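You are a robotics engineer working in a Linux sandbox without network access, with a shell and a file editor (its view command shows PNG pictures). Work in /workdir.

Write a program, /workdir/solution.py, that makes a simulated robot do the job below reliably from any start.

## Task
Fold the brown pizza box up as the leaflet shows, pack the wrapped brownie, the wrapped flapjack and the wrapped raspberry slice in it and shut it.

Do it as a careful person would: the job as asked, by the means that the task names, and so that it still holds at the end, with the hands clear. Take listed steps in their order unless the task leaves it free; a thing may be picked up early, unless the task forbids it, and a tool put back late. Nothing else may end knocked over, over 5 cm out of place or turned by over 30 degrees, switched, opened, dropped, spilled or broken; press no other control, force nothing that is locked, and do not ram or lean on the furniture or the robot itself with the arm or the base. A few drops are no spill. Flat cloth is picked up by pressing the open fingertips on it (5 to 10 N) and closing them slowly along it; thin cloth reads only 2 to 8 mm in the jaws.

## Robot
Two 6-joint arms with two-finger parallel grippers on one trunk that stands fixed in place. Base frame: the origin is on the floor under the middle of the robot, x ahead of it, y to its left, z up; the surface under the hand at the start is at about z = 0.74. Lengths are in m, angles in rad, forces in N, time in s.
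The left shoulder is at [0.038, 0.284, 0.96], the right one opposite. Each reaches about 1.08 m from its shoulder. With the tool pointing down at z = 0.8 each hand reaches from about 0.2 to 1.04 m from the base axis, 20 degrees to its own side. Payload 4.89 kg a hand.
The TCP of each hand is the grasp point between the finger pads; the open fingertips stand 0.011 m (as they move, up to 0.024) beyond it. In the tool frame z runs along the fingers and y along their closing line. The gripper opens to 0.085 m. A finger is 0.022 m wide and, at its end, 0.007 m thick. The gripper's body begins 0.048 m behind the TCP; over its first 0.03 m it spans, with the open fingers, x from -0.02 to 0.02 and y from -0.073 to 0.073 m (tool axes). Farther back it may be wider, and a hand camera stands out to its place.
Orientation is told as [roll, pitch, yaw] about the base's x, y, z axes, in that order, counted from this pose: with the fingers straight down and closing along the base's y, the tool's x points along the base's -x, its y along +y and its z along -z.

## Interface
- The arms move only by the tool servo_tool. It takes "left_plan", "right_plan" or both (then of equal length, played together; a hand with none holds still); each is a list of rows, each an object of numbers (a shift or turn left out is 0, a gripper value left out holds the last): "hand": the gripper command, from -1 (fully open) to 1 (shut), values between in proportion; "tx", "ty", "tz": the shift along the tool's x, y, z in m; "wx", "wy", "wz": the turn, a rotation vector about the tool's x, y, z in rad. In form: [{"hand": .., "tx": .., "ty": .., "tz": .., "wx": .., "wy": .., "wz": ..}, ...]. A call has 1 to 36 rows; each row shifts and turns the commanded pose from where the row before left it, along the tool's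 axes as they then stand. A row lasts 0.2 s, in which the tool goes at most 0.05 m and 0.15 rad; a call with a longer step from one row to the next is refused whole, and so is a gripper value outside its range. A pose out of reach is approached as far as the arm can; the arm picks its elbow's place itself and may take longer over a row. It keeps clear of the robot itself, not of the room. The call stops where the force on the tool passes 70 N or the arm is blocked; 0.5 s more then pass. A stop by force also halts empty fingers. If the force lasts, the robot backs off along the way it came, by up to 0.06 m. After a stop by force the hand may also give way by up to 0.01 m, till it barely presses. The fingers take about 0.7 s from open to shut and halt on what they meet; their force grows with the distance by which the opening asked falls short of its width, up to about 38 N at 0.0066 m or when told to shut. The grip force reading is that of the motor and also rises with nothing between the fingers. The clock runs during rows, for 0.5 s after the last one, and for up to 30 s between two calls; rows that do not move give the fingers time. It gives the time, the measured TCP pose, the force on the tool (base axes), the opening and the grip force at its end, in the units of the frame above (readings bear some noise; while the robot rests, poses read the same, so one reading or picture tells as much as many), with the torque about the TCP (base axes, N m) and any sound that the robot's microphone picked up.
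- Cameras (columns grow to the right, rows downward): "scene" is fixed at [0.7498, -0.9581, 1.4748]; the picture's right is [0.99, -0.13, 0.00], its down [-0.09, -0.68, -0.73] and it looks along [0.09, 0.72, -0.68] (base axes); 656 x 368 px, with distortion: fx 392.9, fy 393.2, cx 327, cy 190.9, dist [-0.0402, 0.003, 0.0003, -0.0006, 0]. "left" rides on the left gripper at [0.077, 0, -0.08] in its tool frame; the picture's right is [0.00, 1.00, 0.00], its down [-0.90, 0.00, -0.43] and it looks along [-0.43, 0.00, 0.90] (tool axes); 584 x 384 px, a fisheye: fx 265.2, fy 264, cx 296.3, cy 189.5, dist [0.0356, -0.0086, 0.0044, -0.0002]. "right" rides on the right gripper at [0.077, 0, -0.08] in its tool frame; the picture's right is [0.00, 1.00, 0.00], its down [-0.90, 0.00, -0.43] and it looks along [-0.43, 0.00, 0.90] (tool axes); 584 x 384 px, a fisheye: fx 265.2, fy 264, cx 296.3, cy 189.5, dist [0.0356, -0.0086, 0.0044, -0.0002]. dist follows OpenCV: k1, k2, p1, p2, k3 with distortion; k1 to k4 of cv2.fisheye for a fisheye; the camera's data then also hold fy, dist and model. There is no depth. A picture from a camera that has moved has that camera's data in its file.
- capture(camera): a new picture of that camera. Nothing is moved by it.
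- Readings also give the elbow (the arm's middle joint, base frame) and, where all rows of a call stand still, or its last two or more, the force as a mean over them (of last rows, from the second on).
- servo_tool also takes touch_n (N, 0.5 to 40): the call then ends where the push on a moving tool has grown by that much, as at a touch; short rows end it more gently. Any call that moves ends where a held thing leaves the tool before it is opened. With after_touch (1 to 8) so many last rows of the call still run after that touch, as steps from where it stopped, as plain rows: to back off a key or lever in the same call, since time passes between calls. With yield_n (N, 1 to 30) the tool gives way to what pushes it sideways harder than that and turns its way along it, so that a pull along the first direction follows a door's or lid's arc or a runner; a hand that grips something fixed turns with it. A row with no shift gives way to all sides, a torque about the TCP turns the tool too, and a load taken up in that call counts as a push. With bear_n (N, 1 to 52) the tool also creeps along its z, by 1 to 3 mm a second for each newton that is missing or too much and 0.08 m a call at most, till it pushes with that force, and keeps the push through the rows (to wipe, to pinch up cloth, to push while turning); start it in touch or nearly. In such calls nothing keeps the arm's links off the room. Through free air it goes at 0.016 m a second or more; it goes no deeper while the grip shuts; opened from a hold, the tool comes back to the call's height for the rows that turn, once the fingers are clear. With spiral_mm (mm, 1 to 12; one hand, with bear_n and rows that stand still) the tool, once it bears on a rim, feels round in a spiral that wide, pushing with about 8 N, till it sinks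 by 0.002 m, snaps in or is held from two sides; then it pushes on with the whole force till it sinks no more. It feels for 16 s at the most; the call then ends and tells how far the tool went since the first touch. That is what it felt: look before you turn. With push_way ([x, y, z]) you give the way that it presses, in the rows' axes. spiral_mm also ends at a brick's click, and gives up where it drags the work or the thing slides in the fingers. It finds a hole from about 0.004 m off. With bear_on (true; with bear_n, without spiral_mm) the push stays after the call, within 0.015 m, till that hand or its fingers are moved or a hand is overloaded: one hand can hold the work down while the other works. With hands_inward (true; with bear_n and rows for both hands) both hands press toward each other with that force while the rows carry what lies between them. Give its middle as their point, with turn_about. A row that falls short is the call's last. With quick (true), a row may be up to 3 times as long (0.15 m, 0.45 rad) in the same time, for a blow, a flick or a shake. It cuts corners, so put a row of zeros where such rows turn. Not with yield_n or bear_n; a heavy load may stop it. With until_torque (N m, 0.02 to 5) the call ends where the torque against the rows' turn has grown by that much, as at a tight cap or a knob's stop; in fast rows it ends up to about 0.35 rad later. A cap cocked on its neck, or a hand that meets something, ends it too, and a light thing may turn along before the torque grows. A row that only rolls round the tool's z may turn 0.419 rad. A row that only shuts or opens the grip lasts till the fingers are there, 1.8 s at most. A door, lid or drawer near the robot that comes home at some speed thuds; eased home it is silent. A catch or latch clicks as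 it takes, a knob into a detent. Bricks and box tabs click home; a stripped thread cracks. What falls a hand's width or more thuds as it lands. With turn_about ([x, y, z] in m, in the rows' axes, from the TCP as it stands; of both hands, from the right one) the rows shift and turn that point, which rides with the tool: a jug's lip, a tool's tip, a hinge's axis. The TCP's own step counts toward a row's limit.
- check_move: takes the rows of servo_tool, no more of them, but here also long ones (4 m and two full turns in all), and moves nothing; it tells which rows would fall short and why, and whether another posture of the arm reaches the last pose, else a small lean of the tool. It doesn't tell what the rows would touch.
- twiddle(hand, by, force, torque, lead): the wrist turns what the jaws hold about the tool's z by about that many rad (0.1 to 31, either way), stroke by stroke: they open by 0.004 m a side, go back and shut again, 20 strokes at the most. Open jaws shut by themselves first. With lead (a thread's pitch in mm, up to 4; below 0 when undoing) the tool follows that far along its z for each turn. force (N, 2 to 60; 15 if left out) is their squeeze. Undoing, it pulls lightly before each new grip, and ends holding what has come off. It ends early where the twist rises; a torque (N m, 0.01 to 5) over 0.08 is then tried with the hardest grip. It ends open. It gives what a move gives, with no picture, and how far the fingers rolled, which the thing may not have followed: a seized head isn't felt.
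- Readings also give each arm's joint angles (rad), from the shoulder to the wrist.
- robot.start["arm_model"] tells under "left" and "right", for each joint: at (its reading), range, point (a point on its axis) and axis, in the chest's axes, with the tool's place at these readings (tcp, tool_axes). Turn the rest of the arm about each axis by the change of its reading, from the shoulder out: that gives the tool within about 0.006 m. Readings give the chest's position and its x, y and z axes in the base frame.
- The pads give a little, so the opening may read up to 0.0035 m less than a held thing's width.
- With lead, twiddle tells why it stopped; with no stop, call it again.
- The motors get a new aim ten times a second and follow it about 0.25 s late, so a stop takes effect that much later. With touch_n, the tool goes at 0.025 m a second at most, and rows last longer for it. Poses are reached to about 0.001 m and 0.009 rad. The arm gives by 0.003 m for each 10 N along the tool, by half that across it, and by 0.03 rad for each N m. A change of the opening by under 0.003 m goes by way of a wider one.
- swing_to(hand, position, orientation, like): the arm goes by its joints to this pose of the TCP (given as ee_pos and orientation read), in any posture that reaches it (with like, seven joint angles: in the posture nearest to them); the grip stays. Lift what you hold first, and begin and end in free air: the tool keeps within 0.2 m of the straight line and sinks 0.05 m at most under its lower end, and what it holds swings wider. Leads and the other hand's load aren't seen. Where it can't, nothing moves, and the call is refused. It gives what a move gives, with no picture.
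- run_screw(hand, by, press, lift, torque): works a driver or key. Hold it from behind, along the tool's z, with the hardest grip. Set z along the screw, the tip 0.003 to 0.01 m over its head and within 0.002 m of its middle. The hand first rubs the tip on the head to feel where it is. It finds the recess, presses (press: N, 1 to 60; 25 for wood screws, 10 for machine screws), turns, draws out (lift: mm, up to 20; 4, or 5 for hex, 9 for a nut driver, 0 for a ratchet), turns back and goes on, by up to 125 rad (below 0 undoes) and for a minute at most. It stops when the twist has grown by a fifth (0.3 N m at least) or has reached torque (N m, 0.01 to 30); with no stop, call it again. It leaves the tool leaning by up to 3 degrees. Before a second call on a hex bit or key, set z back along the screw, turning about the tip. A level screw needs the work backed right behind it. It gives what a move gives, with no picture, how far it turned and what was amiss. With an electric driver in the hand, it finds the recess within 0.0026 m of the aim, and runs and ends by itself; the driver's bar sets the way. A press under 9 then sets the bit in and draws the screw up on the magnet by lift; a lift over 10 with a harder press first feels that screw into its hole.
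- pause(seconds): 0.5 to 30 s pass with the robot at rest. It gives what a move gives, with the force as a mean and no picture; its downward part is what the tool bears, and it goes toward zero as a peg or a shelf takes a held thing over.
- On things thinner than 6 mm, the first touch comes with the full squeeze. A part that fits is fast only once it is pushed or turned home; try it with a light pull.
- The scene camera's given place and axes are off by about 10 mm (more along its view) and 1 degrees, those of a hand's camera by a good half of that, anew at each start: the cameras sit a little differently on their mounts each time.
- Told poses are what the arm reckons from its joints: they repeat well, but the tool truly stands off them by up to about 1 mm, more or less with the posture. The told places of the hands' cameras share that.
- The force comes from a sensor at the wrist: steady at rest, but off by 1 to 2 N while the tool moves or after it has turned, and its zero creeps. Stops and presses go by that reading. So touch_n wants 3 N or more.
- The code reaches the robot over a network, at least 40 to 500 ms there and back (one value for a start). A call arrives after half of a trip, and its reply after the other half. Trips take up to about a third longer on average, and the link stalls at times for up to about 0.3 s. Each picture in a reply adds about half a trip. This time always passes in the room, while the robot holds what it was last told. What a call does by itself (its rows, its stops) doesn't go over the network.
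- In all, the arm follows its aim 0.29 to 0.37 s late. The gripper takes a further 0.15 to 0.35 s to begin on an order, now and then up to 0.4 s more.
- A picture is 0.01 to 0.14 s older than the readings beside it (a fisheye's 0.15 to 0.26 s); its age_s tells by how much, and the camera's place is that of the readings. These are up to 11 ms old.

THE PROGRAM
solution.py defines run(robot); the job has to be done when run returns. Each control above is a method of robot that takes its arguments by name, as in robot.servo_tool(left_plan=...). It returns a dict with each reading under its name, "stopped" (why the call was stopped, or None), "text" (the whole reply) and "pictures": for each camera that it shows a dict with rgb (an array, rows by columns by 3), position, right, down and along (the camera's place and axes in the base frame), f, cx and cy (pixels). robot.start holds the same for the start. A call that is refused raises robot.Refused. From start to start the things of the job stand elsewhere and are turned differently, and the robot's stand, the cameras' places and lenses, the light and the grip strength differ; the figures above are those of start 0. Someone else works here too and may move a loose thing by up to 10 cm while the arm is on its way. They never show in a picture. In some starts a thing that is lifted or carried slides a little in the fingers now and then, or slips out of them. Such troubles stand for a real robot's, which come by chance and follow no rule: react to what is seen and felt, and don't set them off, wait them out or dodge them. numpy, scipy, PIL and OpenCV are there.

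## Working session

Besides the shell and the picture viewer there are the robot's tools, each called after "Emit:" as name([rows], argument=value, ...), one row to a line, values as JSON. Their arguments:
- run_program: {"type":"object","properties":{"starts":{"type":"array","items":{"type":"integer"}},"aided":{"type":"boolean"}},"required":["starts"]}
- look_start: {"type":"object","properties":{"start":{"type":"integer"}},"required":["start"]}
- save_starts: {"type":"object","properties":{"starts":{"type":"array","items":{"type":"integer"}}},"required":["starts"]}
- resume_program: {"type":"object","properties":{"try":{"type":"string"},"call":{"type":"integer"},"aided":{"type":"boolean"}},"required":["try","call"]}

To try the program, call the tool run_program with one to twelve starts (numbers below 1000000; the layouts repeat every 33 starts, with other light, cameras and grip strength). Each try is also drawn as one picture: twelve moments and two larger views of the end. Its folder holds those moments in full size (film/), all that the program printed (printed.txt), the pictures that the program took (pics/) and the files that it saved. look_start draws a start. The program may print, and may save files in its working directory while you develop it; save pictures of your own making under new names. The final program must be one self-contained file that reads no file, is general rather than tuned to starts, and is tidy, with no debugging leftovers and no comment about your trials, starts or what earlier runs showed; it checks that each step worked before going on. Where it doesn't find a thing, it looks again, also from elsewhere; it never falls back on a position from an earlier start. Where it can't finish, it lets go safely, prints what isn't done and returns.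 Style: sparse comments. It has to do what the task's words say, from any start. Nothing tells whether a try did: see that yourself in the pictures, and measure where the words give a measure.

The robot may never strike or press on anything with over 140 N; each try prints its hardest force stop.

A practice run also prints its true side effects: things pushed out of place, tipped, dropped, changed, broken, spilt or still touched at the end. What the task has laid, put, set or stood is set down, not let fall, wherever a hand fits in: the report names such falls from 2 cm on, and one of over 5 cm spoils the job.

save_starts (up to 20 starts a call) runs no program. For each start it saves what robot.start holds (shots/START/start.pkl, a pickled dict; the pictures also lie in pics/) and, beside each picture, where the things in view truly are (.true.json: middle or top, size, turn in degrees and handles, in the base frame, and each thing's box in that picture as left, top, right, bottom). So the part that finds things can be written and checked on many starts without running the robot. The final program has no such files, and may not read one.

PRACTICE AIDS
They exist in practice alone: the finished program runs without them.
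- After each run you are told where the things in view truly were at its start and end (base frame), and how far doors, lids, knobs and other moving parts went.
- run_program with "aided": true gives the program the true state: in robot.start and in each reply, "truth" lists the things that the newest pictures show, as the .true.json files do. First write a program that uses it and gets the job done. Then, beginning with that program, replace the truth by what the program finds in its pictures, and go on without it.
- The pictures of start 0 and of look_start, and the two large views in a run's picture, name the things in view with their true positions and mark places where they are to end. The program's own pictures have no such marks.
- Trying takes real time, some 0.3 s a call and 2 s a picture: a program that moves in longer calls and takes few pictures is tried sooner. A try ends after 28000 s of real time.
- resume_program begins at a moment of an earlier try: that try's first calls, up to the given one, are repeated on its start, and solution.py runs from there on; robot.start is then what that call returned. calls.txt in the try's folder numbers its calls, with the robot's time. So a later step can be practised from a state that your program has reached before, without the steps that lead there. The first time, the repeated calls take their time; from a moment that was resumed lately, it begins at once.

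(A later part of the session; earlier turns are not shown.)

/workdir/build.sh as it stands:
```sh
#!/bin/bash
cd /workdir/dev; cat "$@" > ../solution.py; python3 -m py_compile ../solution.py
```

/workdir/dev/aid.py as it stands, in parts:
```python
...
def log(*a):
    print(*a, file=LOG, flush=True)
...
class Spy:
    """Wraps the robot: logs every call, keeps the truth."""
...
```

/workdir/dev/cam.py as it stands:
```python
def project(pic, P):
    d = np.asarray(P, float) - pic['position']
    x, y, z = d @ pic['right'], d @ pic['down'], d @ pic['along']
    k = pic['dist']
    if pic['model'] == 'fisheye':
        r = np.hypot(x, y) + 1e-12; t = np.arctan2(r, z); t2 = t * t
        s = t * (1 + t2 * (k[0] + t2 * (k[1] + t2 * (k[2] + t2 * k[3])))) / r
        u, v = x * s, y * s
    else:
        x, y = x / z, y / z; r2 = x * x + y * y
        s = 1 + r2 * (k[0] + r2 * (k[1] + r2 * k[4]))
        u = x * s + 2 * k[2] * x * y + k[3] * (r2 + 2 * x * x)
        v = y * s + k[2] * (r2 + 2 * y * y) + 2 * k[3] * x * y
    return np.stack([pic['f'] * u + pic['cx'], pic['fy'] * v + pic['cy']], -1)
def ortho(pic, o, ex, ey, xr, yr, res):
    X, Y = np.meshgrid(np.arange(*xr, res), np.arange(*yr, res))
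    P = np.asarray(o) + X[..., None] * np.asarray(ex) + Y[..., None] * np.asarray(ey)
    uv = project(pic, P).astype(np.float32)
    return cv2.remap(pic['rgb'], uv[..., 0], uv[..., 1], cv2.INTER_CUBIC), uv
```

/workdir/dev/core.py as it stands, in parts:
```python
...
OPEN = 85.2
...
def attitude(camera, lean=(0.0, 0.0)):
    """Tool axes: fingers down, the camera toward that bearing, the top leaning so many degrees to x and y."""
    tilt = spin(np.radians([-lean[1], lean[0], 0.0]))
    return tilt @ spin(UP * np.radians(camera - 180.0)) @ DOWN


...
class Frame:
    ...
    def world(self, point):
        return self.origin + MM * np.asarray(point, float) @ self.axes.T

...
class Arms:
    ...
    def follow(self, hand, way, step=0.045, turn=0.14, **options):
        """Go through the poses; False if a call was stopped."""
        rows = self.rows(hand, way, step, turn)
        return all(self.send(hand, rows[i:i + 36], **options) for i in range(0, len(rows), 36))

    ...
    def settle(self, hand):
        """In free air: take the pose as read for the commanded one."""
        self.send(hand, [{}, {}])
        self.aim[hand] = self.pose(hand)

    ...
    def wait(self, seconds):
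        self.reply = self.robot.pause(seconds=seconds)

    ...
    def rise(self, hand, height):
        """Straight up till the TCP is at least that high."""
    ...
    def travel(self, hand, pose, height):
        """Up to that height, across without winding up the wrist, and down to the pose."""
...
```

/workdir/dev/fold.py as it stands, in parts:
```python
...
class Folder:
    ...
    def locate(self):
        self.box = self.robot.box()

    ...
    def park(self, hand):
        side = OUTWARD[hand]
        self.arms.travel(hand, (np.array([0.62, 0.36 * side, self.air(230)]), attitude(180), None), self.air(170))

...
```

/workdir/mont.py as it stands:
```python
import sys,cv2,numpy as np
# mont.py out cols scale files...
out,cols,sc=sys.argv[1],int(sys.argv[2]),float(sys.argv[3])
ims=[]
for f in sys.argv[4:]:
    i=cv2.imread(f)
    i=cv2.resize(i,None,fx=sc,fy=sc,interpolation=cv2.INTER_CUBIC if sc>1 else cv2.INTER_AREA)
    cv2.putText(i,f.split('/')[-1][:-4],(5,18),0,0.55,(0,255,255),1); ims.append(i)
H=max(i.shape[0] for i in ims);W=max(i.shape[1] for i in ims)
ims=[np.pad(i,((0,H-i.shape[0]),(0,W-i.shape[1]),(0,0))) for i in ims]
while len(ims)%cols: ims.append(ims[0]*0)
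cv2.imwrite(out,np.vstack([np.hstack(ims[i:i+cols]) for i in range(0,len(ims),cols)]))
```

View /workdir/tmp/m.png

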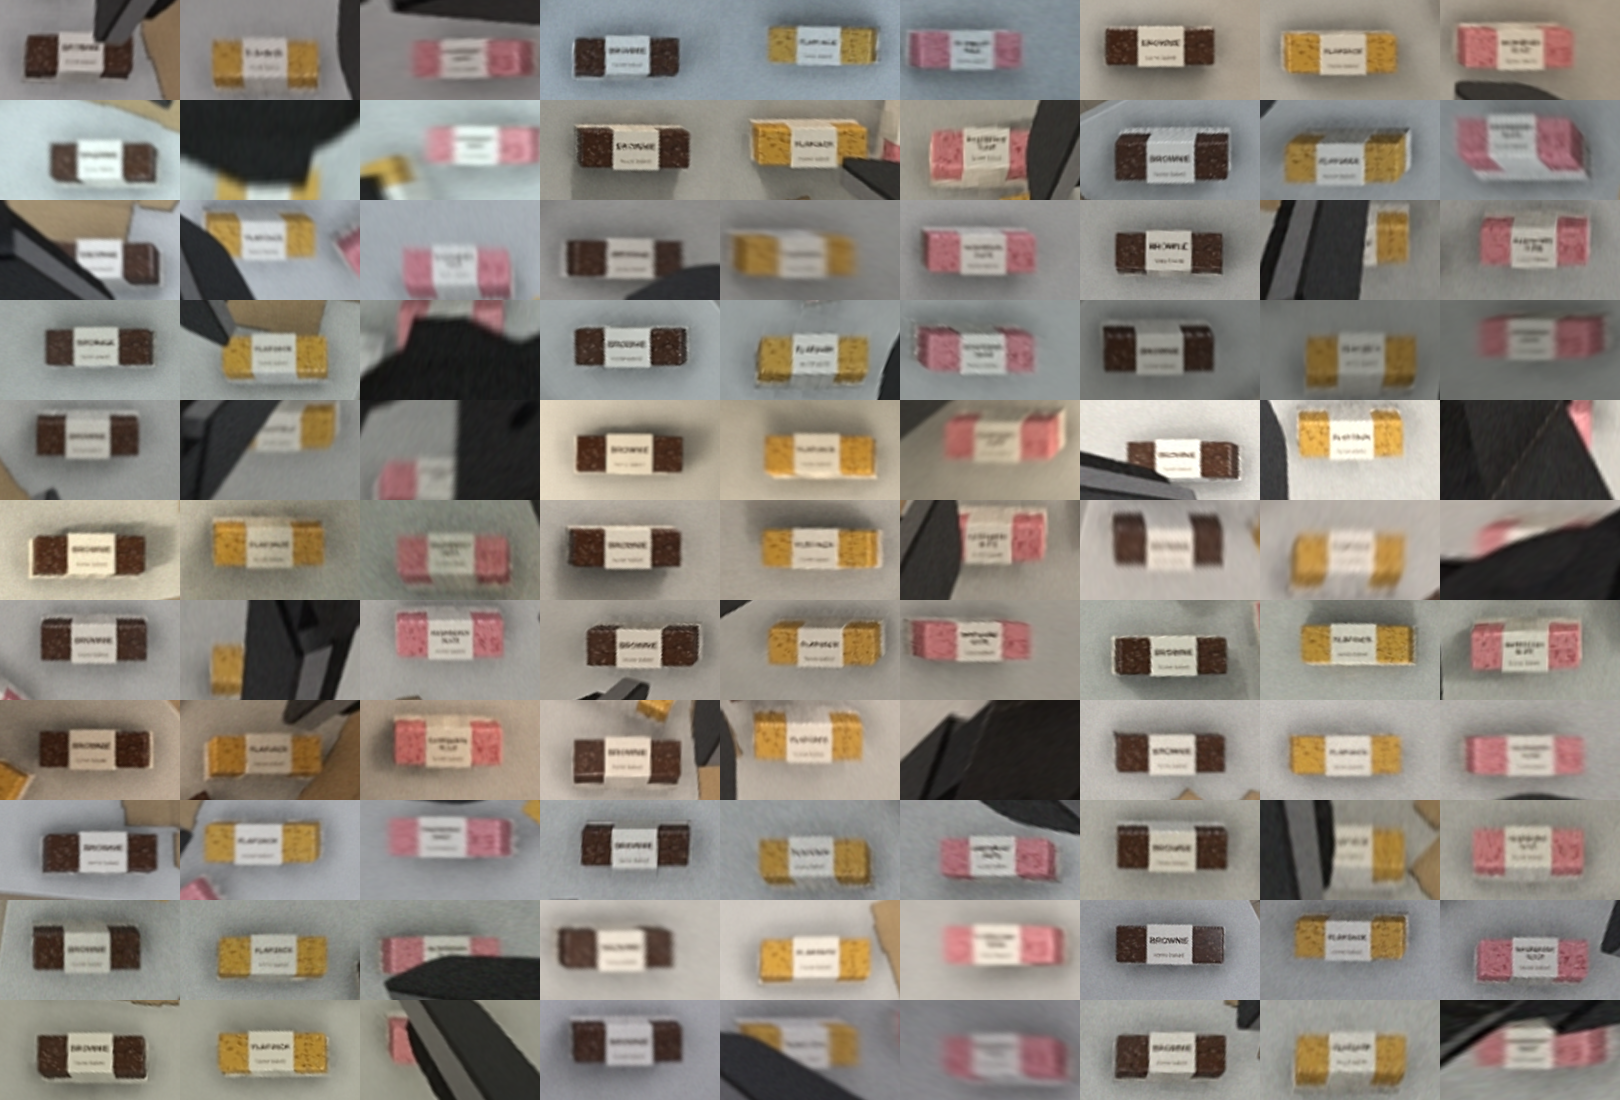

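```bash
cd /workdir && cat > dev/s1.py <<'E'

def run(robot):
    robot = Spy(robot); f = Folder(robot); A = f.arms
    def look(hand, x, y, z, camera, lean):
        A.travel(hand, (np.array([x, y, z]), attitude(camera, lean), OPEN), 0.9)
        robot.capture(camera=hand)
    look('right', 0.70, -0.28, 1.03, 180, (-4, 0))
    look('left', 0.70, 0.18, 1.03, 180, (-8, 0))
    look('left', 0.88, 0.10, 1.0, 180, (-22, 7))
    f.locate(); B = f.box
    mid = B.world((0, -85, 0))
    f.park('left')
    pose = lambda z: B.pose((0, -20, z), 180, gap=0)
    A.travel('right', pose(12), 0.85); A.follow('right', [pose(-6)], step=0.002, touch_n=5); A.wait(0.5)
    A.rise('right', 0.9); A.settle('right')
    for cam, z, dy in ((270, 0.93, -0.03), (180, 0.96, 0), (90, 0.90, 0.05)):
        look('right', mid[0] - 0.01, mid[1] + dy, z, cam, (0, 0))
    f.park('right')
    y = mid[1] + 0.25
    for cam, z, dy, lean in ((180, 0.93, -0.02, (0, 10)), (90, 0.95, 0, (0, 0)), (0, 0.90, -0.02, (0, 10))):
        look('left', mid[0] - 0.02, y + dy, z, cam, lean)
E
./build.sh core.py aid.py fold.py s1.py
```

```text
(no output)
```

Emit:
run_program(starts=[3,8,21,14], aided=true)

```text
start 3: the program ran to its end; ended at 50 s after 29 calls; force stops 0; side effects: none; picture: runs/036_start3/film.png
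truly, at the start (base frame, m): brown pizza box middle [0.788, -0.129, 0.741], turned -170.0 degrees; wrapped brownie middle [0.745, 0.137, 0.751], turned -151.0 degrees; brown pizza box inside top [0.789, -0.131, 0.743], turned -170.0 degrees; wrapped flapjack middle [1.062, 0.126, 0.751], turned -90.0 degrees; wrapped raspberry slice middle [0.949, 0.093, 0.751], turned 160.0 degrees; brown pizza box right side middle [0.673, -0.149, 0.741], turned to 0.0 degrees (shut 90.0, open 0.0); brown pizza box right back ear middle [0.693, -0.269, 0.741], turned to 0.0 degrees (shut 90.0, open 0.0); brown pizza box right front ear middle [0.652, -0.028, 0.741], turned to -0.0 degrees (shut 90.0, open 0.0); brown pizza box back wall middle [0.809, -0.25, 0.741], turned to -0.0 degrees (shut 90.0, open 0.0); brown pizza box right lid wing middle [0.723, -0.386, 0.741], turned to 0.0 degrees (shut 90.0, open 0.0); brown pizza box front wall middle [0.768, -0.009, 0.741], turned to -0.0 degrees (shut 90.0, open 0.0); brown pizza box lid middle [0.828, -0.365, 0.741], turned to 0.0 degrees (shut 90.0, open 0.0); brown pizza box wall top middle [0.763, 0.02, 0.741], turned to -0.0 degrees (shut 90.0, open 0.0); brown pizza box inner wall middle [0.758, 0.048, 0.741], turned to 0.0 degrees (shut 90.0, open 0.0); brown pizza box left side middle [0.904, -0.11, 0.741], turned to 0.0 degrees (shut 90.0, open 0.0); brown pizza box left back ear middle [0.924, -0.23, 0.741], turned to 0.0 degrees (shut 90.0, open 0.0)
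truly, at the end (base frame, m): brown pizza box middle [0.788, -0.129, 0.741], turned -170.0 degrees; wrapped brownie middle [0.745, 0.137, 0.751], turned -151.0 degrees; brown pizza box inside top [0.789, -0.131, 0.743], turned -170.0 degrees; wrapped flapjack middle [1.062, 0.126, 0.751], turned -90.0 degrees; wrapped raspberry slice middle [0.949, 0.093, 0.751], turned 160.0 degrees; brown pizza box wall top middle [0.763, 0.02, 0.741], turned to -0.0 degrees (shut 90.0, open 0.0); brown pizza box front wall middle [0.768, -0.009, 0.741], turned to -0.0 degrees (shut 90.0, open 0.0); brown pizza box inner wall middle [0.758, 0.048, 0.741], turned to -0.0 degrees (shut 90.0, open 0.0); brown pizza box left front ear middle [0.883, 0.011, 0.742], turned to -0.0 degrees (shut 90.0, open 0.0); brown pizza box right front ear middle [0.652, -0.028, 0.742], turned to -0.0 degrees (shut 90.0, open 0.0); brown pizza box left side middle [0.904, -0.11, 0.742], turned to 0.0 degrees (shut 90.0, open 0.0); brown pizza box right lid wing middle [0.723, -0.386, 0.742], turned to -0.0 degrees (shut 90.0, open 0.0); brown pizza box right side middle [0.673, -0.149, 0.742], turned to 0.0 degrees (shut 90.0, open 0.0); brown pizza box right back ear middle [0.693, -0.269, 0.742], turned to 0.0 degrees (shut 90.0, open 0.0); brown pizza box lid middle [0.828, -0.365, 0.742], turned to -0.0 degrees (shut 90.0, open 0.0); brown pizza box back wall middle [0.809, -0.25, 0.742], turned to 0.0 degrees (shut 90.0, open 0.0)
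truly, parts that move: brown pizza box right side turns from 90 (shut) to 0 (open) degrees: 0 at the start, 0 to 0 on the way, 0 at the end; brown pizza box right back ear turns from 90 (shut) to 0 (open) degrees: 0 at the start, 0 to 0 on the way, 0 at the end; brown pizza box right front ear turns from 90 (shut) to 0 (open) degrees: -0 at the start, -0 to -0 on the way, -0 at the end; brown pizza box back wall turns from 90 (shut) to 0 (open) degrees: -0 at the start, -0 to -0 on the way, 0 at the end; brown pizza box right lid wing turns from 90 (shut) to 0 (open) degrees: 0 at the start, 0 to 0 on the way, -0 at the end; brown pizza box front wall turns from 90 (shut) to 0 (open) degrees: -0 at the start, -0 to -0 on the way, -0 at the end; brown pizza box lid turns from 90 (shut) to 0 (open) degrees: 0 at the start, 0 to 0 on the way, -0 at the end; brown pizza box wall top turns from 90 (shut) to 0 (open) degrees: -0 at the start, -0 to -0 on the way, -0 at the end

start 8: the program crashed; ended at 25 s after 16 calls; force stops 0; side effects: none; picture: runs/036_start8/film.png
truly, at the start (base frame, m): brown pizza box middle [0.788, -0.231, 0.741], turned 5.0 degrees; wrapped brownie middle [0.686, 0.27, 0.751], turned -85.0 degrees; brown pizza box inside top [0.788, -0.229, 0.743], turned 5.0 degrees; wrapped flapjack middle [0.935, 0.048, 0.751], turned 71.0 degrees; wrapped raspberry slice middle [0.903, 0.209, 0.751], turned 96.0 degrees; brown pizza box left side middle [0.672, -0.241, 0.741], turned to 0.0 degrees (shut 90.0, open 0.0); brown pizza box left back ear middle [0.661, -0.12, 0.741], turned to 0.0 degrees (shut 90.0, open 0.0); brown pizza box left front ear middle [0.683, -0.363, 0.741], turned to -0.0 degrees (shut 90.0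, open 0.0); brown pizza box back wall middle [0.777, -0.109, 0.741], turned to -0.0 degrees (shut 90.0, open 0.0); brown pizza box front wall middle [0.8, -0.352, 0.741], turned to -0.0 degrees (shut 90.0, open 0.0); brown pizza box wall top middle [0.802, -0.381, 0.741], turned to -0.0 degrees (shut 90.0, open 0.0); brown pizza box left lid wing middle [0.659, 0.001, 0.741], turned to 0.0 degrees (shut 90.0, open 0.0); brown pizza box inner wall middle [0.805, -0.409, 0.741], turned to 0.0 degrees (shut 90.0, open 0.0); brown pizza box lid flap middle [0.756, 0.12, 0.741], turned to 0.0 degrees (shut 90.0, open 0.0); brown pizza box right side middle [0.905, -0.22, 0.741], turned to 0.0 degrees (shut 90.0, open 0.0); brown pizza box lid middle [0.766, 0.008, 0.741], turned to 0.0 degrees (shut 90.0, open 0.0)
truly, at the end (base frame, m): brown pizza box middle [0.788, -0.231, 0.741], turned 5.0 degrees; wrapped brownie middle [0.686, 0.27, 0.751], turned -85.0 degrees; brown pizza box inside top [0.788, -0.229, 0.743], turned 5.0 degrees; wrapped flapjack middle [0.935, 0.048, 0.751], turned 71.0 degrees; wrapped raspberry slice middle [0.903, 0.209, 0.751], turned 96.0 degrees; brown pizza box back wall middle [0.777, -0.109, 0.741], turned to -0.0 degrees (shut 90.0, open 0.0); brown pizza box left side middle [0.672, -0.241, 0.741], turned to 0.0 degrees (shut 90.0, open 0.0); brown pizza box right side middle [0.905, -0.22, 0.741], turned to 0.0 degrees (shut 90.0, open 0.0); brown pizza box front wall middle [0.8, -0.352, 0.741], turned to -0.0 degrees (shut 90.0, open 0.0); brown pizza box left back ear middle [0.661, -0.12, 0.741], turned to 0.0 degrees (shut 90.0, open 0.0); brown pizza box right back ear middle [0.894, -0.099, 0.741], turned to 0.0 degrees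 (shut 90.0, open 0.0); brown pizza box wall top middle [0.802, -0.381, 0.741], turned to -0.0 degrees (shut 90.0, open 0.0); brown pizza box left front ear middle [0.683, -0.363, 0.741], turned to -0.0 degrees (shut 90.0, open 0.0); brown pizza box right front ear middle [0.916, -0.342, 0.741], turned to -0.0 degrees (shut 90.0, open 0.0); brown pizza box inner wall middle [0.805, -0.409, 0.741], turned to 0.0 degrees (shut 90.0, open 0.0); brown pizza box lid middle [0.766, 0.008, 0.741], turned to 0.0 degrees (shut 90.0, open 0.0)
truly, parts that move: brown pizza box left side turns from 90 (shut) to 0 (open) degrees: 0 at the start, 0 to 0 on the way, 0 at the end; brown pizza box left back ear turns from 90 (shut) to 0 (open) degrees: 0 at the start, 0 to 0 on the way, 0 at the end; brown pizza box left front ear turns from 90 (shut) to 0 (open) degrees: -0 at the start, -0 to -0 on the way, -0 at the end; brown pizza box back wall turns from 90 (shut) to 0 (open) degrees: -0 at the start, -0 to -0 on the way, -0 at the end; brown pizza box front wall turns from 90 (shut) to 0 (open) degrees: -0 at the start, -0 to -0 on the way, -0 at the end; brown pizza box wall top turns from 90 (shut) to 0 (open) degrees: -0 at the start, -0 to -0 on the way, -0 at the end; brown pizza box left lid wing turns from 90 (shut) to 0 (open) degrees: 0 at the start, 0 to 0 on the way, 0 at the end; brown pizza box inner wall turns from 90 (shut) to 0 (open) degrees: 0 at the start, 0 to 0 on the way, 0 at the end
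Traceback (most recent call last):
  File "solution.py", line 359, in run
    A.travel('right', pose(12), 0.85); A.follow('right', [pose(-6)], step=0.002, touch_n=5); A.wait(0.5)
    ~~~~~~~~^^^^^^^^^^^^^^^^^^^^^^^^^
  File "solution.py", line 188, in travel
    raise Trouble(f"the {hand} hand did not get to {np.round(goal, 3)}")
<run_path>.Trouble: the right hand did not get to [ 0.8 -0.2  0.8]

start 21: the program ran to its end; ended at 53 s after 32 calls; force stops 0; side effects: none; picture: runs/036_start21/film.png
truly, at the start (base frame, m): brown pizza box middle [0.797, -0.198, 0.741], turned 166.0 degrees; wrapped brownie middle [0.717, 0.139, 0.751], turned 139.0 degrees; brown pizza box inside top [0.796, -0.199, 0.743], turned 166.0 degrees; wrapped flapjack middle [0.824, 0.068, 0.751], turned -72.0 degrees; wrapped raspberry slice middle [0.853, 0.242, 0.751], turned 82.0 degrees; brown pizza box right back ear middle [0.653, -0.287, 0.741], turned to 0.0 degrees (shut 90.0, open 0.0); brown pizza box right lid wing middle [0.632, -0.406, 0.741], turned to 0.0 degrees (shut 90.0, open 0.0); brown pizza box back wall middle [0.766, -0.316, 0.741], turned to -0.0 degrees (shut 90.0, open 0.0); brown pizza box lid middle [0.737, -0.43, 0.741], turned to 0.0 degrees (shut 90.0, open 0.0); brown pizza box right side middle [0.683, -0.169, 0.741], turned to 0.0 degrees (shut 90.0, open 0.0); brown pizza box left back ear middle [0.88, -0.345, 0.741], turned to 0.0 degrees (shut 90.0, open 0.0); brown pizza box lid flap middle [0.709, -0.538, 0.741], turned to 0.0 degrees (shut 90.0, open 0.0); brown pizza box left lid wing middle [0.84, -0.46, 0.741], turned to 0.0 degrees (shut 90.0, open 0.0); brown pizza box left side middle [0.91, -0.227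, 0.741], turned to 0.0 degrees (shut 90.0, open 0.0); brown pizza box right front ear middle [0.714, -0.05, 0.741], turned to -0.0 degrees (shut 90.0, open 0.0); brown pizza box front wall middle [0.827, -0.079, 0.741], turned to -0.0 degrees (shut 90.0, open 0.0)
truly, at the end (base frame, m): brown pizza box middle [0.797, -0.198, 0.741], turned 166.0 degrees; wrapped brownie middle [0.717, 0.139, 0.751], turned 139.0 degrees; brown pizza box inside top [0.796, -0.199, 0.743], turned 166.0 degrees; wrapped flapjack middle [0.824, 0.068, 0.751], turned -72.0 degrees; wrapped raspberry slice middle [0.853, 0.242, 0.751], turned 82.0 degrees; brown pizza box right front ear middle [0.714, -0.05, 0.742], turned to -0.0 degrees (shut 90.0, open 0.0); brown pizza box front wall middle [0.827, -0.079, 0.741], turned to -0.0 degrees (shut 90.0, open 0.0); brown pizza box wall top middle [0.834, -0.051, 0.741], turned to -0.0 degrees (shut 90.0, open 0.0); brown pizza box inner wall middle [0.841, -0.024, 0.741], turned to -0.0 degrees (shut 90.0, open 0.0); brown pizza box right side middle [0.683, -0.169, 0.742], turned to 0.0 degrees (shut 90.0, open 0.0); brown pizza box right lid wing middle [0.632, -0.406, 0.741], turned to 0.0 degrees (shut 90.0, open 0.0); brown pizza box right back ear middle [0.653, -0.287, 0.742], turned to 0.0 degrees (shut 90.0, open 0.0); brown pizza box left front ear middle [0.94, -0.108, 0.742], turned to -0.0 degrees (shut 90.0, open 0.0); brown pizza box lid middle [0.737, -0.43, 0.741], turned to -0.0 degrees (shut 90.0, open 0.0); brown pizza box back wall middle [0.766, -0.316, 0.741], turned to 0.0 degrees (shut 90.0, open 0.0); brown pizza box left side middle [0.91, -0.227, 0.742], turned to 0.0 degrees (shut 90.0, open 0.0)
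truly, parts that move: brown pizza box right back ear turns from 90 (shut) to 0 (open) degrees: 0 at the start, 0 to 0 on the way, 0 at the end; brown pizza box right lid wing turns from 90 (shut) to 0 (open) degrees: 0 at the start, 0 to 0 on the way, 0 at the end; brown pizza box back wall turns from 90 (shut) to 0 (open) degrees: -0 at the start, -0 to -0 on the way, 0 at the end; brown pizza box lid turns from 90 (shut) to 0 (open) degrees: 0 at the start, 0 to 0 on the way, -0 at the end; brown pizza box right side turns from 90 (shut) to 0 (open) degrees: 0 at the start, 0 to 0 on the way, 0 at the end; brown pizza box left back ear turns from 90 (shut) to 0 (open) degrees: 0 at the start, 0 to 0 on the way, 0 at the end; brown pizza box lid flap turns from 90 (shut) to 0 (open) degrees: 0 at the start, 0 to 0 on the way, 0 at the end; brown pizza box left lid wing turns from 90 (shut) to 0 (open) degrees: 0 at the start, 0 to 0 on the way, 0 at the end

start 14: the program ran to its end; ended at 49 s after 30 calls; force stops 0; side effects: none; picture: runs/036_start14/film.png
truly, at the start (base frame, m): brown pizza box middle [0.792, -0.228, 0.741], turned 147.0 degrees; wrapped brownie middle [0.733, 0.141, 0.751], turned 159.0 degrees; brown pizza box inside top [0.791, -0.23, 0.743], turned 147.0 degrees; wrapped flapjack middle [0.821, 0.261, 0.751], turned 65.0 degrees; wrapped raspberry slice middle [0.964, 0.092, 0.751], turned 73.0 degrees; brown pizza box right back ear middle [0.627, -0.266, 0.741], turned to 0.0 degrees (shut 90.0, open 0.0); brown pizza box back wall middle [0.725, -0.331, 0.741], turned to -0.0 degrees (shut 90.0, open 0.0); brown pizza box right lid wing middle [0.569, -0.373, 0.741], turned to 0.0 degrees (shut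 90.0, open 0.0); brown pizza box lid middle [0.661, -0.429, 0.741], turned to 0.0 degrees (shut 90.0, open 0.0); brown pizza box right side middle [0.694, -0.164, 0.741], turned to 0.0 degrees (shut 90.0, open 0.0); brown pizza box left back ear middle [0.823, -0.394, 0.741], turned to 0.0 degrees (shut 90.0, open 0.0); brown pizza box left lid wing middle [0.749, -0.49, 0.741], turned to 0.0 degrees (shut 90.0, open 0.0); brown pizza box lid flap middle [0.599, -0.523, 0.741], turned to 0.0 degrees (shut 90.0, open 0.0); brown pizza box left side middle [0.89, -0.292, 0.741], turned to 0.0 degrees (shut 90.0, open 0.0); brown pizza box right front ear middle [0.761, -0.062, 0.741], turned to -0.0 degrees (shut 90.0, open 0.0); brown pizza box front wall middle [0.859, -0.126, 0.741], turned to -0.0 degrees (shut 90.0, open 0.0)
truly, at the end (base frame, m): brown pizza box middle [0.792, -0.228, 0.741], turned 147.0 degrees; wrapped brownie middle [0.733, 0.141, 0.751], turned 159.0 degrees; brown pizza box inside top [0.791, -0.23, 0.743], turned 147.0 degrees; wrapped flapjack middle [0.821, 0.261, 0.751], turned 65.0 degrees; wrapped raspberry slice middle [0.964, 0.092, 0.751], turned 73.0 degrees; brown pizza box right front ear middle [0.761, -0.062, 0.742], turned to -0.0 degrees (shut 90.0, open 0.0); brown pizza box right side middle [0.694, -0.164, 0.742], turned to 0.0 degrees (shut 90.0, open 0.0); brown pizza box front wall middle [0.859, -0.126, 0.741], turned to -0.0 degrees (shut 90.0, open 0.0); brown pizza box wall top middle [0.874, -0.102, 0.741], turned to -0.0 degrees (shut 90.0, open 0.0); brown pizza box inner wall middle [0.89, -0.078, 0.741], turned to -0.0 degrees (shut 90.0, open 0.0); brown pizza box right lid wing middle [0.569, -0.373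, 0.742], turned to -0.0 degrees (shut 90.0, open 0.0); brown pizza box lid middle [0.661, -0.429, 0.742], turned to -0.0 degrees (shut 90.0, open 0.0); brown pizza box right back ear middle [0.627, -0.266, 0.742], turned to 0.0 degrees (shut 90.0, open 0.0); brown pizza box back wall middle [0.725, -0.331, 0.742], turned to 0.0 degrees (shut 90.0, open 0.0); brown pizza box lid flap middle [0.599, -0.523, 0.741], turned to 0.0 degrees (shut 90.0, open 0.0); brown pizza box left lid wing middle [0.749, -0.49, 0.742], turned to -0.0 degrees (shut 90.0, open 0.0)
truly, parts that move: brown pizza box right back ear turns from 90 (shut) to 0 (open) degrees: 0 at the start, 0 to 0 on the way, 0 at the end; brown pizza box back wall turns from 90 (shut) to 0 (open) degrees: -0 at the start, -0 to -0 on the way, 0 at the end; brown pizza box right lid wing turns from 90 (shut) to 0 (open) degrees: 0 at the start, 0 to 0 on the way, -0 at the end; brown pizza box lid turns from 90 (shut) to 0 (open) degrees: 0 at the start, 0 to 0 on the way, -0 at the end; brown pizza box right side turns from 90 (shut) to 0 (open) degrees: 0 at the start, 0 to 0 on the way, 0 at the end; brown pizza box left back ear turns from 90 (shut) to 0 (open) degrees: 0 at the start, 0 to 0 on the way, 0 at the end; brown pizza box left lid wing turns from 90 (shut) to 0 (open) degrees: 0 at the start, 0 to 0 on the way, -0 at the end; brown pizza box lid flap turns from 90 (shut) to 0 (open) degrees: 0 at the start, 0 to 0 on the way, 0 at the end
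```

```bash
cd /workdir; ls runs | tail -4; cat runs/036*/log.txt; python3 mont.py tmp/m.png 6 0.5 runs/03[6-9]*/p0*.png
```

```text
036_start14
036_start21
036_start3
036_start8
#1 2s R(700.7,-279.4,1018.5) F(-0,-0,0) w85
#2 0s p002_r
#3 4s L(702.2,180.5,1019.0) F(0,0,0) w85
#4 0s p004_l
#5 6s L(884.3,99.8,989.3) F(1,-0,-1) w85
#6 7s L(884.3,98.4,990.1) F(1,-0,-1) w85
#7 0s p007_l
#8 10s L(-464.4,398.7,219.0) F(0,0,-0) w85
#9 13s R(-1.3,-19.5,11.5) F(-1,-0,1) w0
#10 14s R(1.1,-20.0,12.8) F(-0,-1,0) w0
#11 16s R(1.2,-19.9,2.2) F(-0,-0,1) w0 stopped in row 9 (right hand): the force on the tool changed by as much as was asked; the commanded pose now l
#12 17s
#13 18s R(1.0,-20.1,135.7) F(-0,0,-0) w0
#14 20s R(1.1,-20.0,136.1) F(0,0,-0) w0
#15 24s R(7.9,-116.3,178.1) F(1,2,-2) w85
#16 25s R(8.0,-115.3,179.0) F(0,2,-2) w85
#17 0s p017_r
#18 29s R(-8.7,-90.2,209.0) F(0,0,-1) w85
#19 0s p019_r
#20 32s R(-35.7,-48.4,149.0) F(-1,-0,1) w85
#21 0s p021_r
#22 36s R(-72.1,-204.3,218.5) F(0,1,-0) w85
#23 40s L(-140.5,94.3,178.0) F(-1,-1,-0) w85
#24 40s L(-141.4,95.9,178.9) F(-0,-1,-0) w85
#25 0s p025_l
#26 44s L(-153.7,114.2,199.1) F(-1,-5,2) w85
#27 45s L(-152.8,113.8,198.2) F(-1,-5,2) w85
#28 0s p028_l
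#29 49s L(-140.9,95.2,148.4) F(-1,-7,2) w85
#30 0s p030_l
#1 2s R(700.3,-279.6,1018.4) F(-0,0,-0) w85
#2 3s R(701.0,-280.5,1019.7) F(-0,-0,-1) w85
#3 0s p003_r
#4 4s L(701.3,179.6,1019.1) F(1,0,-0) w85
#5 0s p005_l
#6 7s L(884.0,98.4,990.0) F(2,1,-0) w85
#7 0s p007_l
#8 10s L(-306.8,498.3,218.7) F(0,-1,0) w85
#9 13s R(0.4,-19.3,13.0) F(0,-0,0) w0
#10 14s R(-0.2,-20.6,11.5) F(0,-0,0) w0
#11 16s R(0.4,-20.3,2.5) F(-0,-0,1) w0 stopped in row 8 (right hand): the force on the tool changed by as much as was asked; the commanded pose now l
#12 17s
#13 19s R(0.0,-20.4,135.9) F(-0,-1,-1) w0
#14 20s R(0.1,-20.4,135.7) F(-0,-0,-0) w0
#15 24s R(-2.9,-116.1,179.6) F(-4,5,-4) w85
#16 25s R(-2.9,-116.0,179.6) F(-4,5,-4) w85
#17 0s p017_r
#18 29s R(-9.7,-86.6,208.9) F(-1,0,-1) w85
#19 30s R(-10.0,-87.7,208.9) F(-0,0,-1) w85
#20 0s p020_r
#21 34s R(-21.4,-40.2,148.0) F(3,-4,2) w85
#22 35s R(-22.5,-39.0,149.5) F(3,-4,2) w85
#23 0s p023_r
#24 39s R(-133.4,-199.5,220.1) F(-1,1,-1) w85
#25 40s R(-132.5,-199.7,219.1) F(-0,1,-1) w85
#26 43s L(-75.6,130.8,178.6) F(1,-0,1) w85
#27 44s L(-74.6,131.6,179.6) F(0,-0,0) w85
#28 0s p028_l
#29 48s L(-79.8,152.5,199.0) F(-2,-5,3) w85
#30 0s p030_l
#31 52s L(-74.5,131.4,149.7) F(-2,-6,3) w85
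#32 0s p032_l
#1 2s R(700.9,-279.7,1018.5) F(-0,0,-0) w85
#2 0s p002_r
#3 4s L(701.4,180.4,1018.9) F(-0,-0,0) w85
#4 0s p004_l
#5 7s L(883.5,99.0,989.5) F(-1,-1,-0) w85
#6 0s p006_l
#7 10s L(-80.7,510.9,218.5) F(0,-1,-1) w85
#8 13s R(0.2,-19.2,11.8) F(1,0,0) w0
#9 14s R(0.2,-20.7,12.1) F(0,0,-0) w0
#10 16s R(-0.2,-20.5,2.4) F(0,-0,1) w0 stopped in row 8 (right hand): the force on the tool changed by as much as was asked; the commanded pose now l
#11 17s
#12 19s R(-0.2,-20.7,135.8) F(0,-0,-0) w0
#13 20s R(-0.2,-20.5,135.8) F(-0,-0,0) w0
#14 24s R(-14.8,-113.0,178.9) F(1,-2,-1) w85
#15 0s p015_r
#16 27s R(-9.6,-83.1,208.6) F(-1,-0,0) w85
#17 0s p017_r
#18 31s R(-1.2,-34.1,149.1) F(-2,1,1) w85
#19 0s p019_r
#20 35s R(-204.5,-198.8,218.2) F(-0,-0,-0) w85
#21 36s R(-205.7,-198.4,219.2) F(-1,0,-0) w85
#22 39s L(20.0,142.6,178.4) F(1,0,-1) w85
#23 40s L(20.0,144.0,179.4) F(0,0,0) w85
#24 0s p024_l
#25 45s L(23.9,165.4,199.5) F(0,-1,2) w85
#26 46s L(22.9,164.6,199.4) F(1,0,3) w85
#27 0s p027_l
#28 50s L(19.3,142.9,149.3) F(-0,-0,5) w85
#29 0s p029_l
#1 2s R(701.0,-279.4,1018.4) F(1,-0,0) w85
#2 3s R(700.5,-280.1,1019.3) F(1,-0,0) w85
#3 0s p003_r
#4 5s L(701.1,179.9,1018.9) F(-1,-0,0) w85
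#5 0s p005_l
#6 8s L(883.8,98.8,989.0) F(-1,0,-1) w85
#7 9s L(884.6,98.8,990.1) F(-2,0,-1) w85
#8 0s p008_l
#9 12s L(115.8,-603.5,219.9) F(-1,1,0) w85
#10 13s L(115.7,-603.4,218.7) F(-0,1,0) w85
#11 19s R(2.6,-17.1,90.8) F(0,-3,-1) w0 right hand out of reach, approached as far as the arm can: row 25 (row 25: joint 6 at its end (1 is at the sho
#12 20s R(2.7,-17.3,90.9) F(0,-3,-0) w0
#13 21s R(2.3,-16.2,90.2) F(0,-3,-1) w0 right hand out of reach, approached as far as the arm can: row 2 (row 2: joint 6 at its end (1 is at the shoul
#14 23s R(2.4,-16.3,90.4) F(-0,-4,-0) w0
#15 24s R(2.4,-16.3,90.4) F(0,-3,-1) w0 right hand out of reach, approached as far as the arm can: row 2 (row 2: joint 6 at its end (1 is at the shoul
#16 25s R(2.4,-16.3,90.4) F(0,-4,-0) w0
```

View /workdir/tmp/m.png

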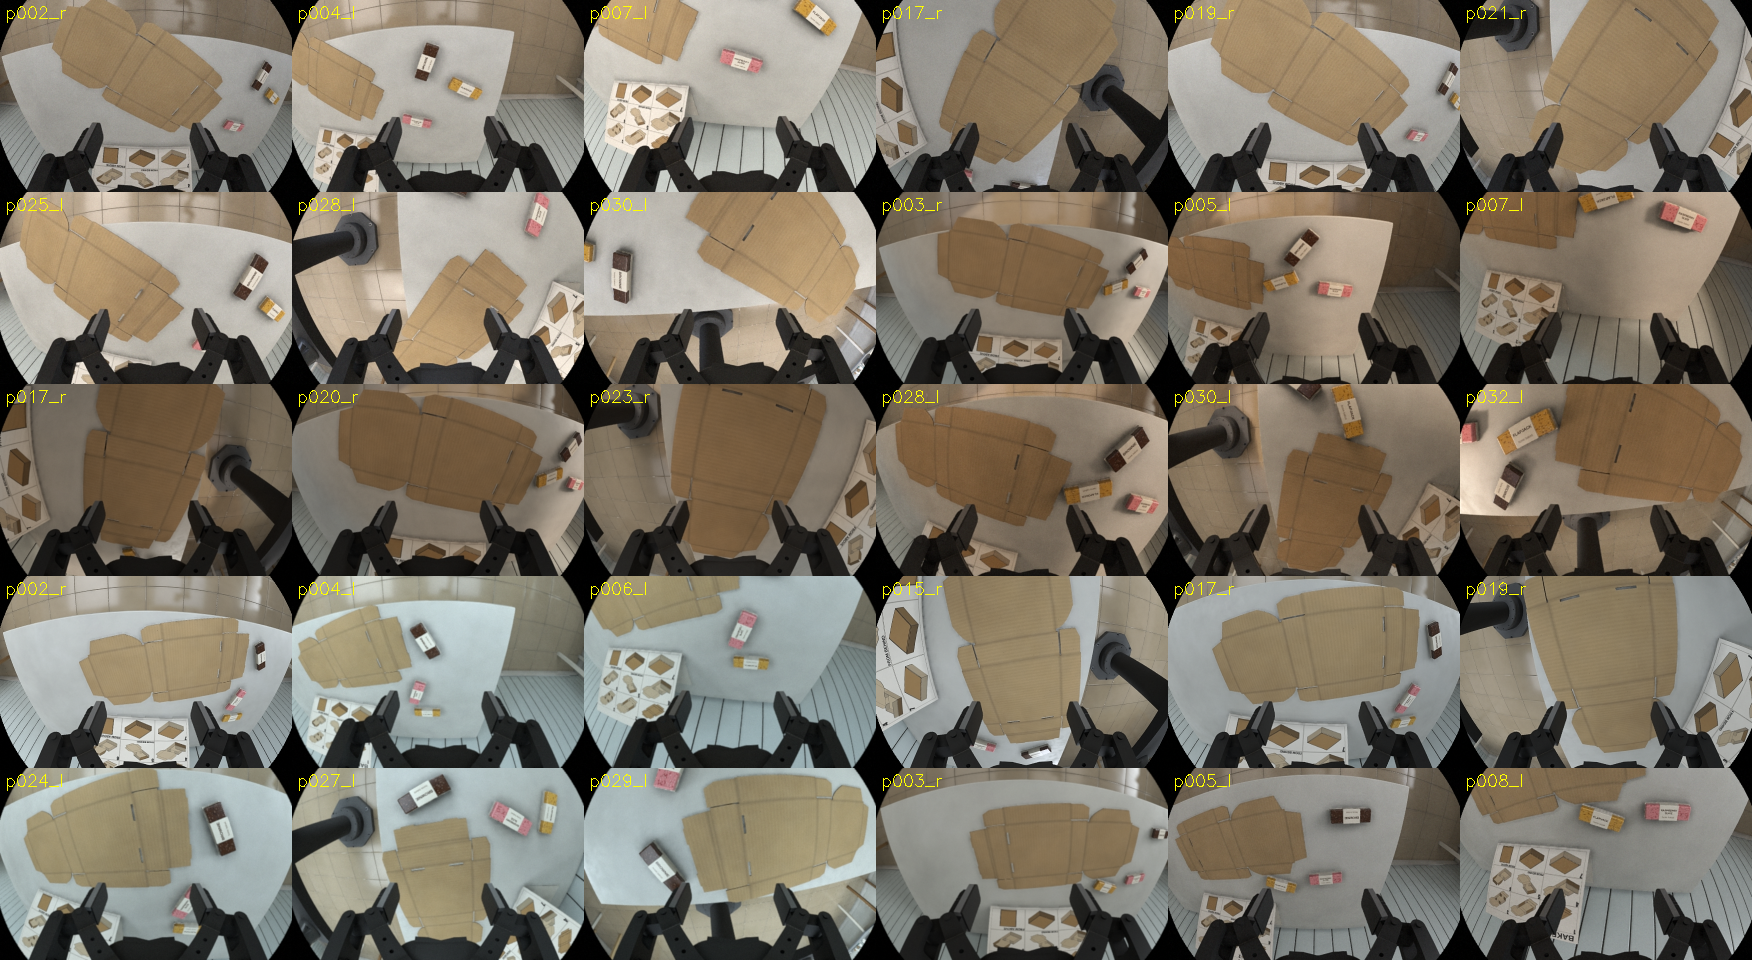

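```bash
cd /workdir
cat > tmp/stat.py <<'E'
import pickle,numpy as np,json,glob,cv2
exec(open('dev/cam.py').read())
np.set_printoptions(precision=2,suppress=True,linewidth=200)
def tone(c): c=np.asarray(c,float)+2; return np.stack([np.log(c.mean(-1)),np.log(c[...,0]/c[...,1]),np.log(c[...,1]/c[...,2])],-1)
R={k:[] for k in ('card','brownie','flapjack','raspberry slice','label','floor','grip')}
for s in range(33):
  st=pickle.load(open(f'shots/{s}/start.pkl','rb'))
  T={}
  for f in glob.glob(f'shots/{s}/pics/*.true.json'):
    for t in json.load(open(f))['things']: T[t['name']]=t
  for h in ('left','right'):
    p=st['pictures'][h]
    im,uv=ortho(p,[0,0,.74],[1,0,0],[0,1,0],(.7,.92),(-.6,.35),.005)
    ok=(uv[...,0]>40)&(uv[...,0]<544)&(uv[...,1]>0)&(uv[...,1]<384)
    t=tone(im[ok]); t=t[t[:,0]>np.percentile(t[:,0],90)-.5]; w=t[:,1]+t[:,2]; tab=np.median(t[w<np.percentile(w,20)+.08],0)
    def at(c,yaw,pts,z):
        a=np.radians(yaw); P=np.array([[c[0]+x*np.cos(a)-y*np.sin(a),c[1]+x*np.sin(a)+y*np.cos(a),z] for x,y in pts]); uv=project(p,P)
        ok=(uv[:,0]>40)&(uv[:,0]<544)&(uv[:,1]>0)&(uv[:,1]<384)&((uv[:,1]<225)|((abs(uv[:,0]-292)<70)&(uv[:,1]<345)))
        if not ok.all(): return None
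        return np.median(tone(p['rgb'][uv[:,1].astype(int),uv[:,0].astype(int)]),0)-tab
    b=T['brown pizza box']
    for y in (-.1,0,.1,.24):
        v=at(b['centre'],b['yaw'],[(x,y+d) for x in (-.02,0,.02) for d in (-.02,0,.02)],.743)
        if v is not None: R['card'].append(v)
    v=at([.5,.3 if h=='left' else -.3],0,[(x,y) for x in (-.1,0,.1) for y in(-.1,0,.1)],0)
    if v is not None: R['floor'].append(v)
    R['grip'].append(np.median(tone(p['rgb'][345:375,130:170]).reshape(-1,3),0)-tab)
    if h=='left':
      for n in ('brownie','flapjack','raspberry slice'):
        t=T['wrapped '+n]
        v=at(t['centre'],t['yaw'],[(x,y) for x in (-.043,-.035,.035,.043) for y in (-.008,0,.008)],.76)
        if v is not None: R[n].append(v)
        v=at(t['centre'],t['yaw'],[(x,y) for x in (-.01,0,.01) for y in (-.008,0,.008)],.76)
        if v is not None: R['label'].append(v)
for k,v in R.items():
    v=np.array(v); v=np.c_[v,v[:,1]+v[:,2]]; print(k,len(v)); print(np.percentile(v,[0,5,50,95,100],axis=0).T)
E
python3 tmp/stat.py; grep -A7 "EAR" runs/026_start22/log.txt | cut -c1-110 | head -36
```

```text
card 116
[[-0.47 -0.39 -0.27 -0.18 -0.  ]
 [ 0.12  0.15  0.17  0.18  0.19]
 [ 0.23  0.24  0.27  0.29  0.29]
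 [ 0.35  0.4   0.43  0.46  0.48]]
brownie 24
[[-1.36 -1.3  -1.15 -0.96 -0.87]
 [ 0.2   0.25  0.35  0.43  0.45]
 [ 0.11  0.12  0.21  0.3   0.31]
 [ 0.31  0.37  0.56  0.7   0.76]]
flapjack 20
[[-0.36 -0.33 -0.29 -0.24 -0.24]
 [ 0.23  0.23  0.25  0.26  0.26]
 [ 0.59  0.6   0.72  0.81  0.82]
 [ 0.83  0.83  0.96  1.08  1.08]]
raspberry slice 13
[[-0.25 -0.21 -0.16 -0.07 -0.05]
 [ 0.04  0.11  0.42  0.46  0.46]
 [-0.08 -0.07 -0.05 -0.01  0.  ]
 [ 0.05  0.1   0.37  0.41  0.41]]
label 69
[[-0.13 -0.02  0.15  0.2   0.45]
 [-0.02  0.02  0.02  0.03  0.2 ]
 [-0.01  0.02  0.03  0.04  0.06]
 [-0.03  0.04  0.06  0.07  0.19]]
floor 66
[[-0.63 -0.36 -0.22  0.06  0.14]
 [-0.01  0.04  0.09  0.11  0.12]
 [-0.02  0.04  0.11  0.14  0.16]
 [-0.02  0.08  0.2   0.24  0.28]]
grip 66
[[-2.1  -1.8  -1.58 -0.21 -0.1 ]
 [-0.08 -0.04  0.01  0.05  0.07]
 [-0.06 -0.03  0.    0.03  0.05]
 [-0.14 -0.05  0.01  0.07  0.12]]
```

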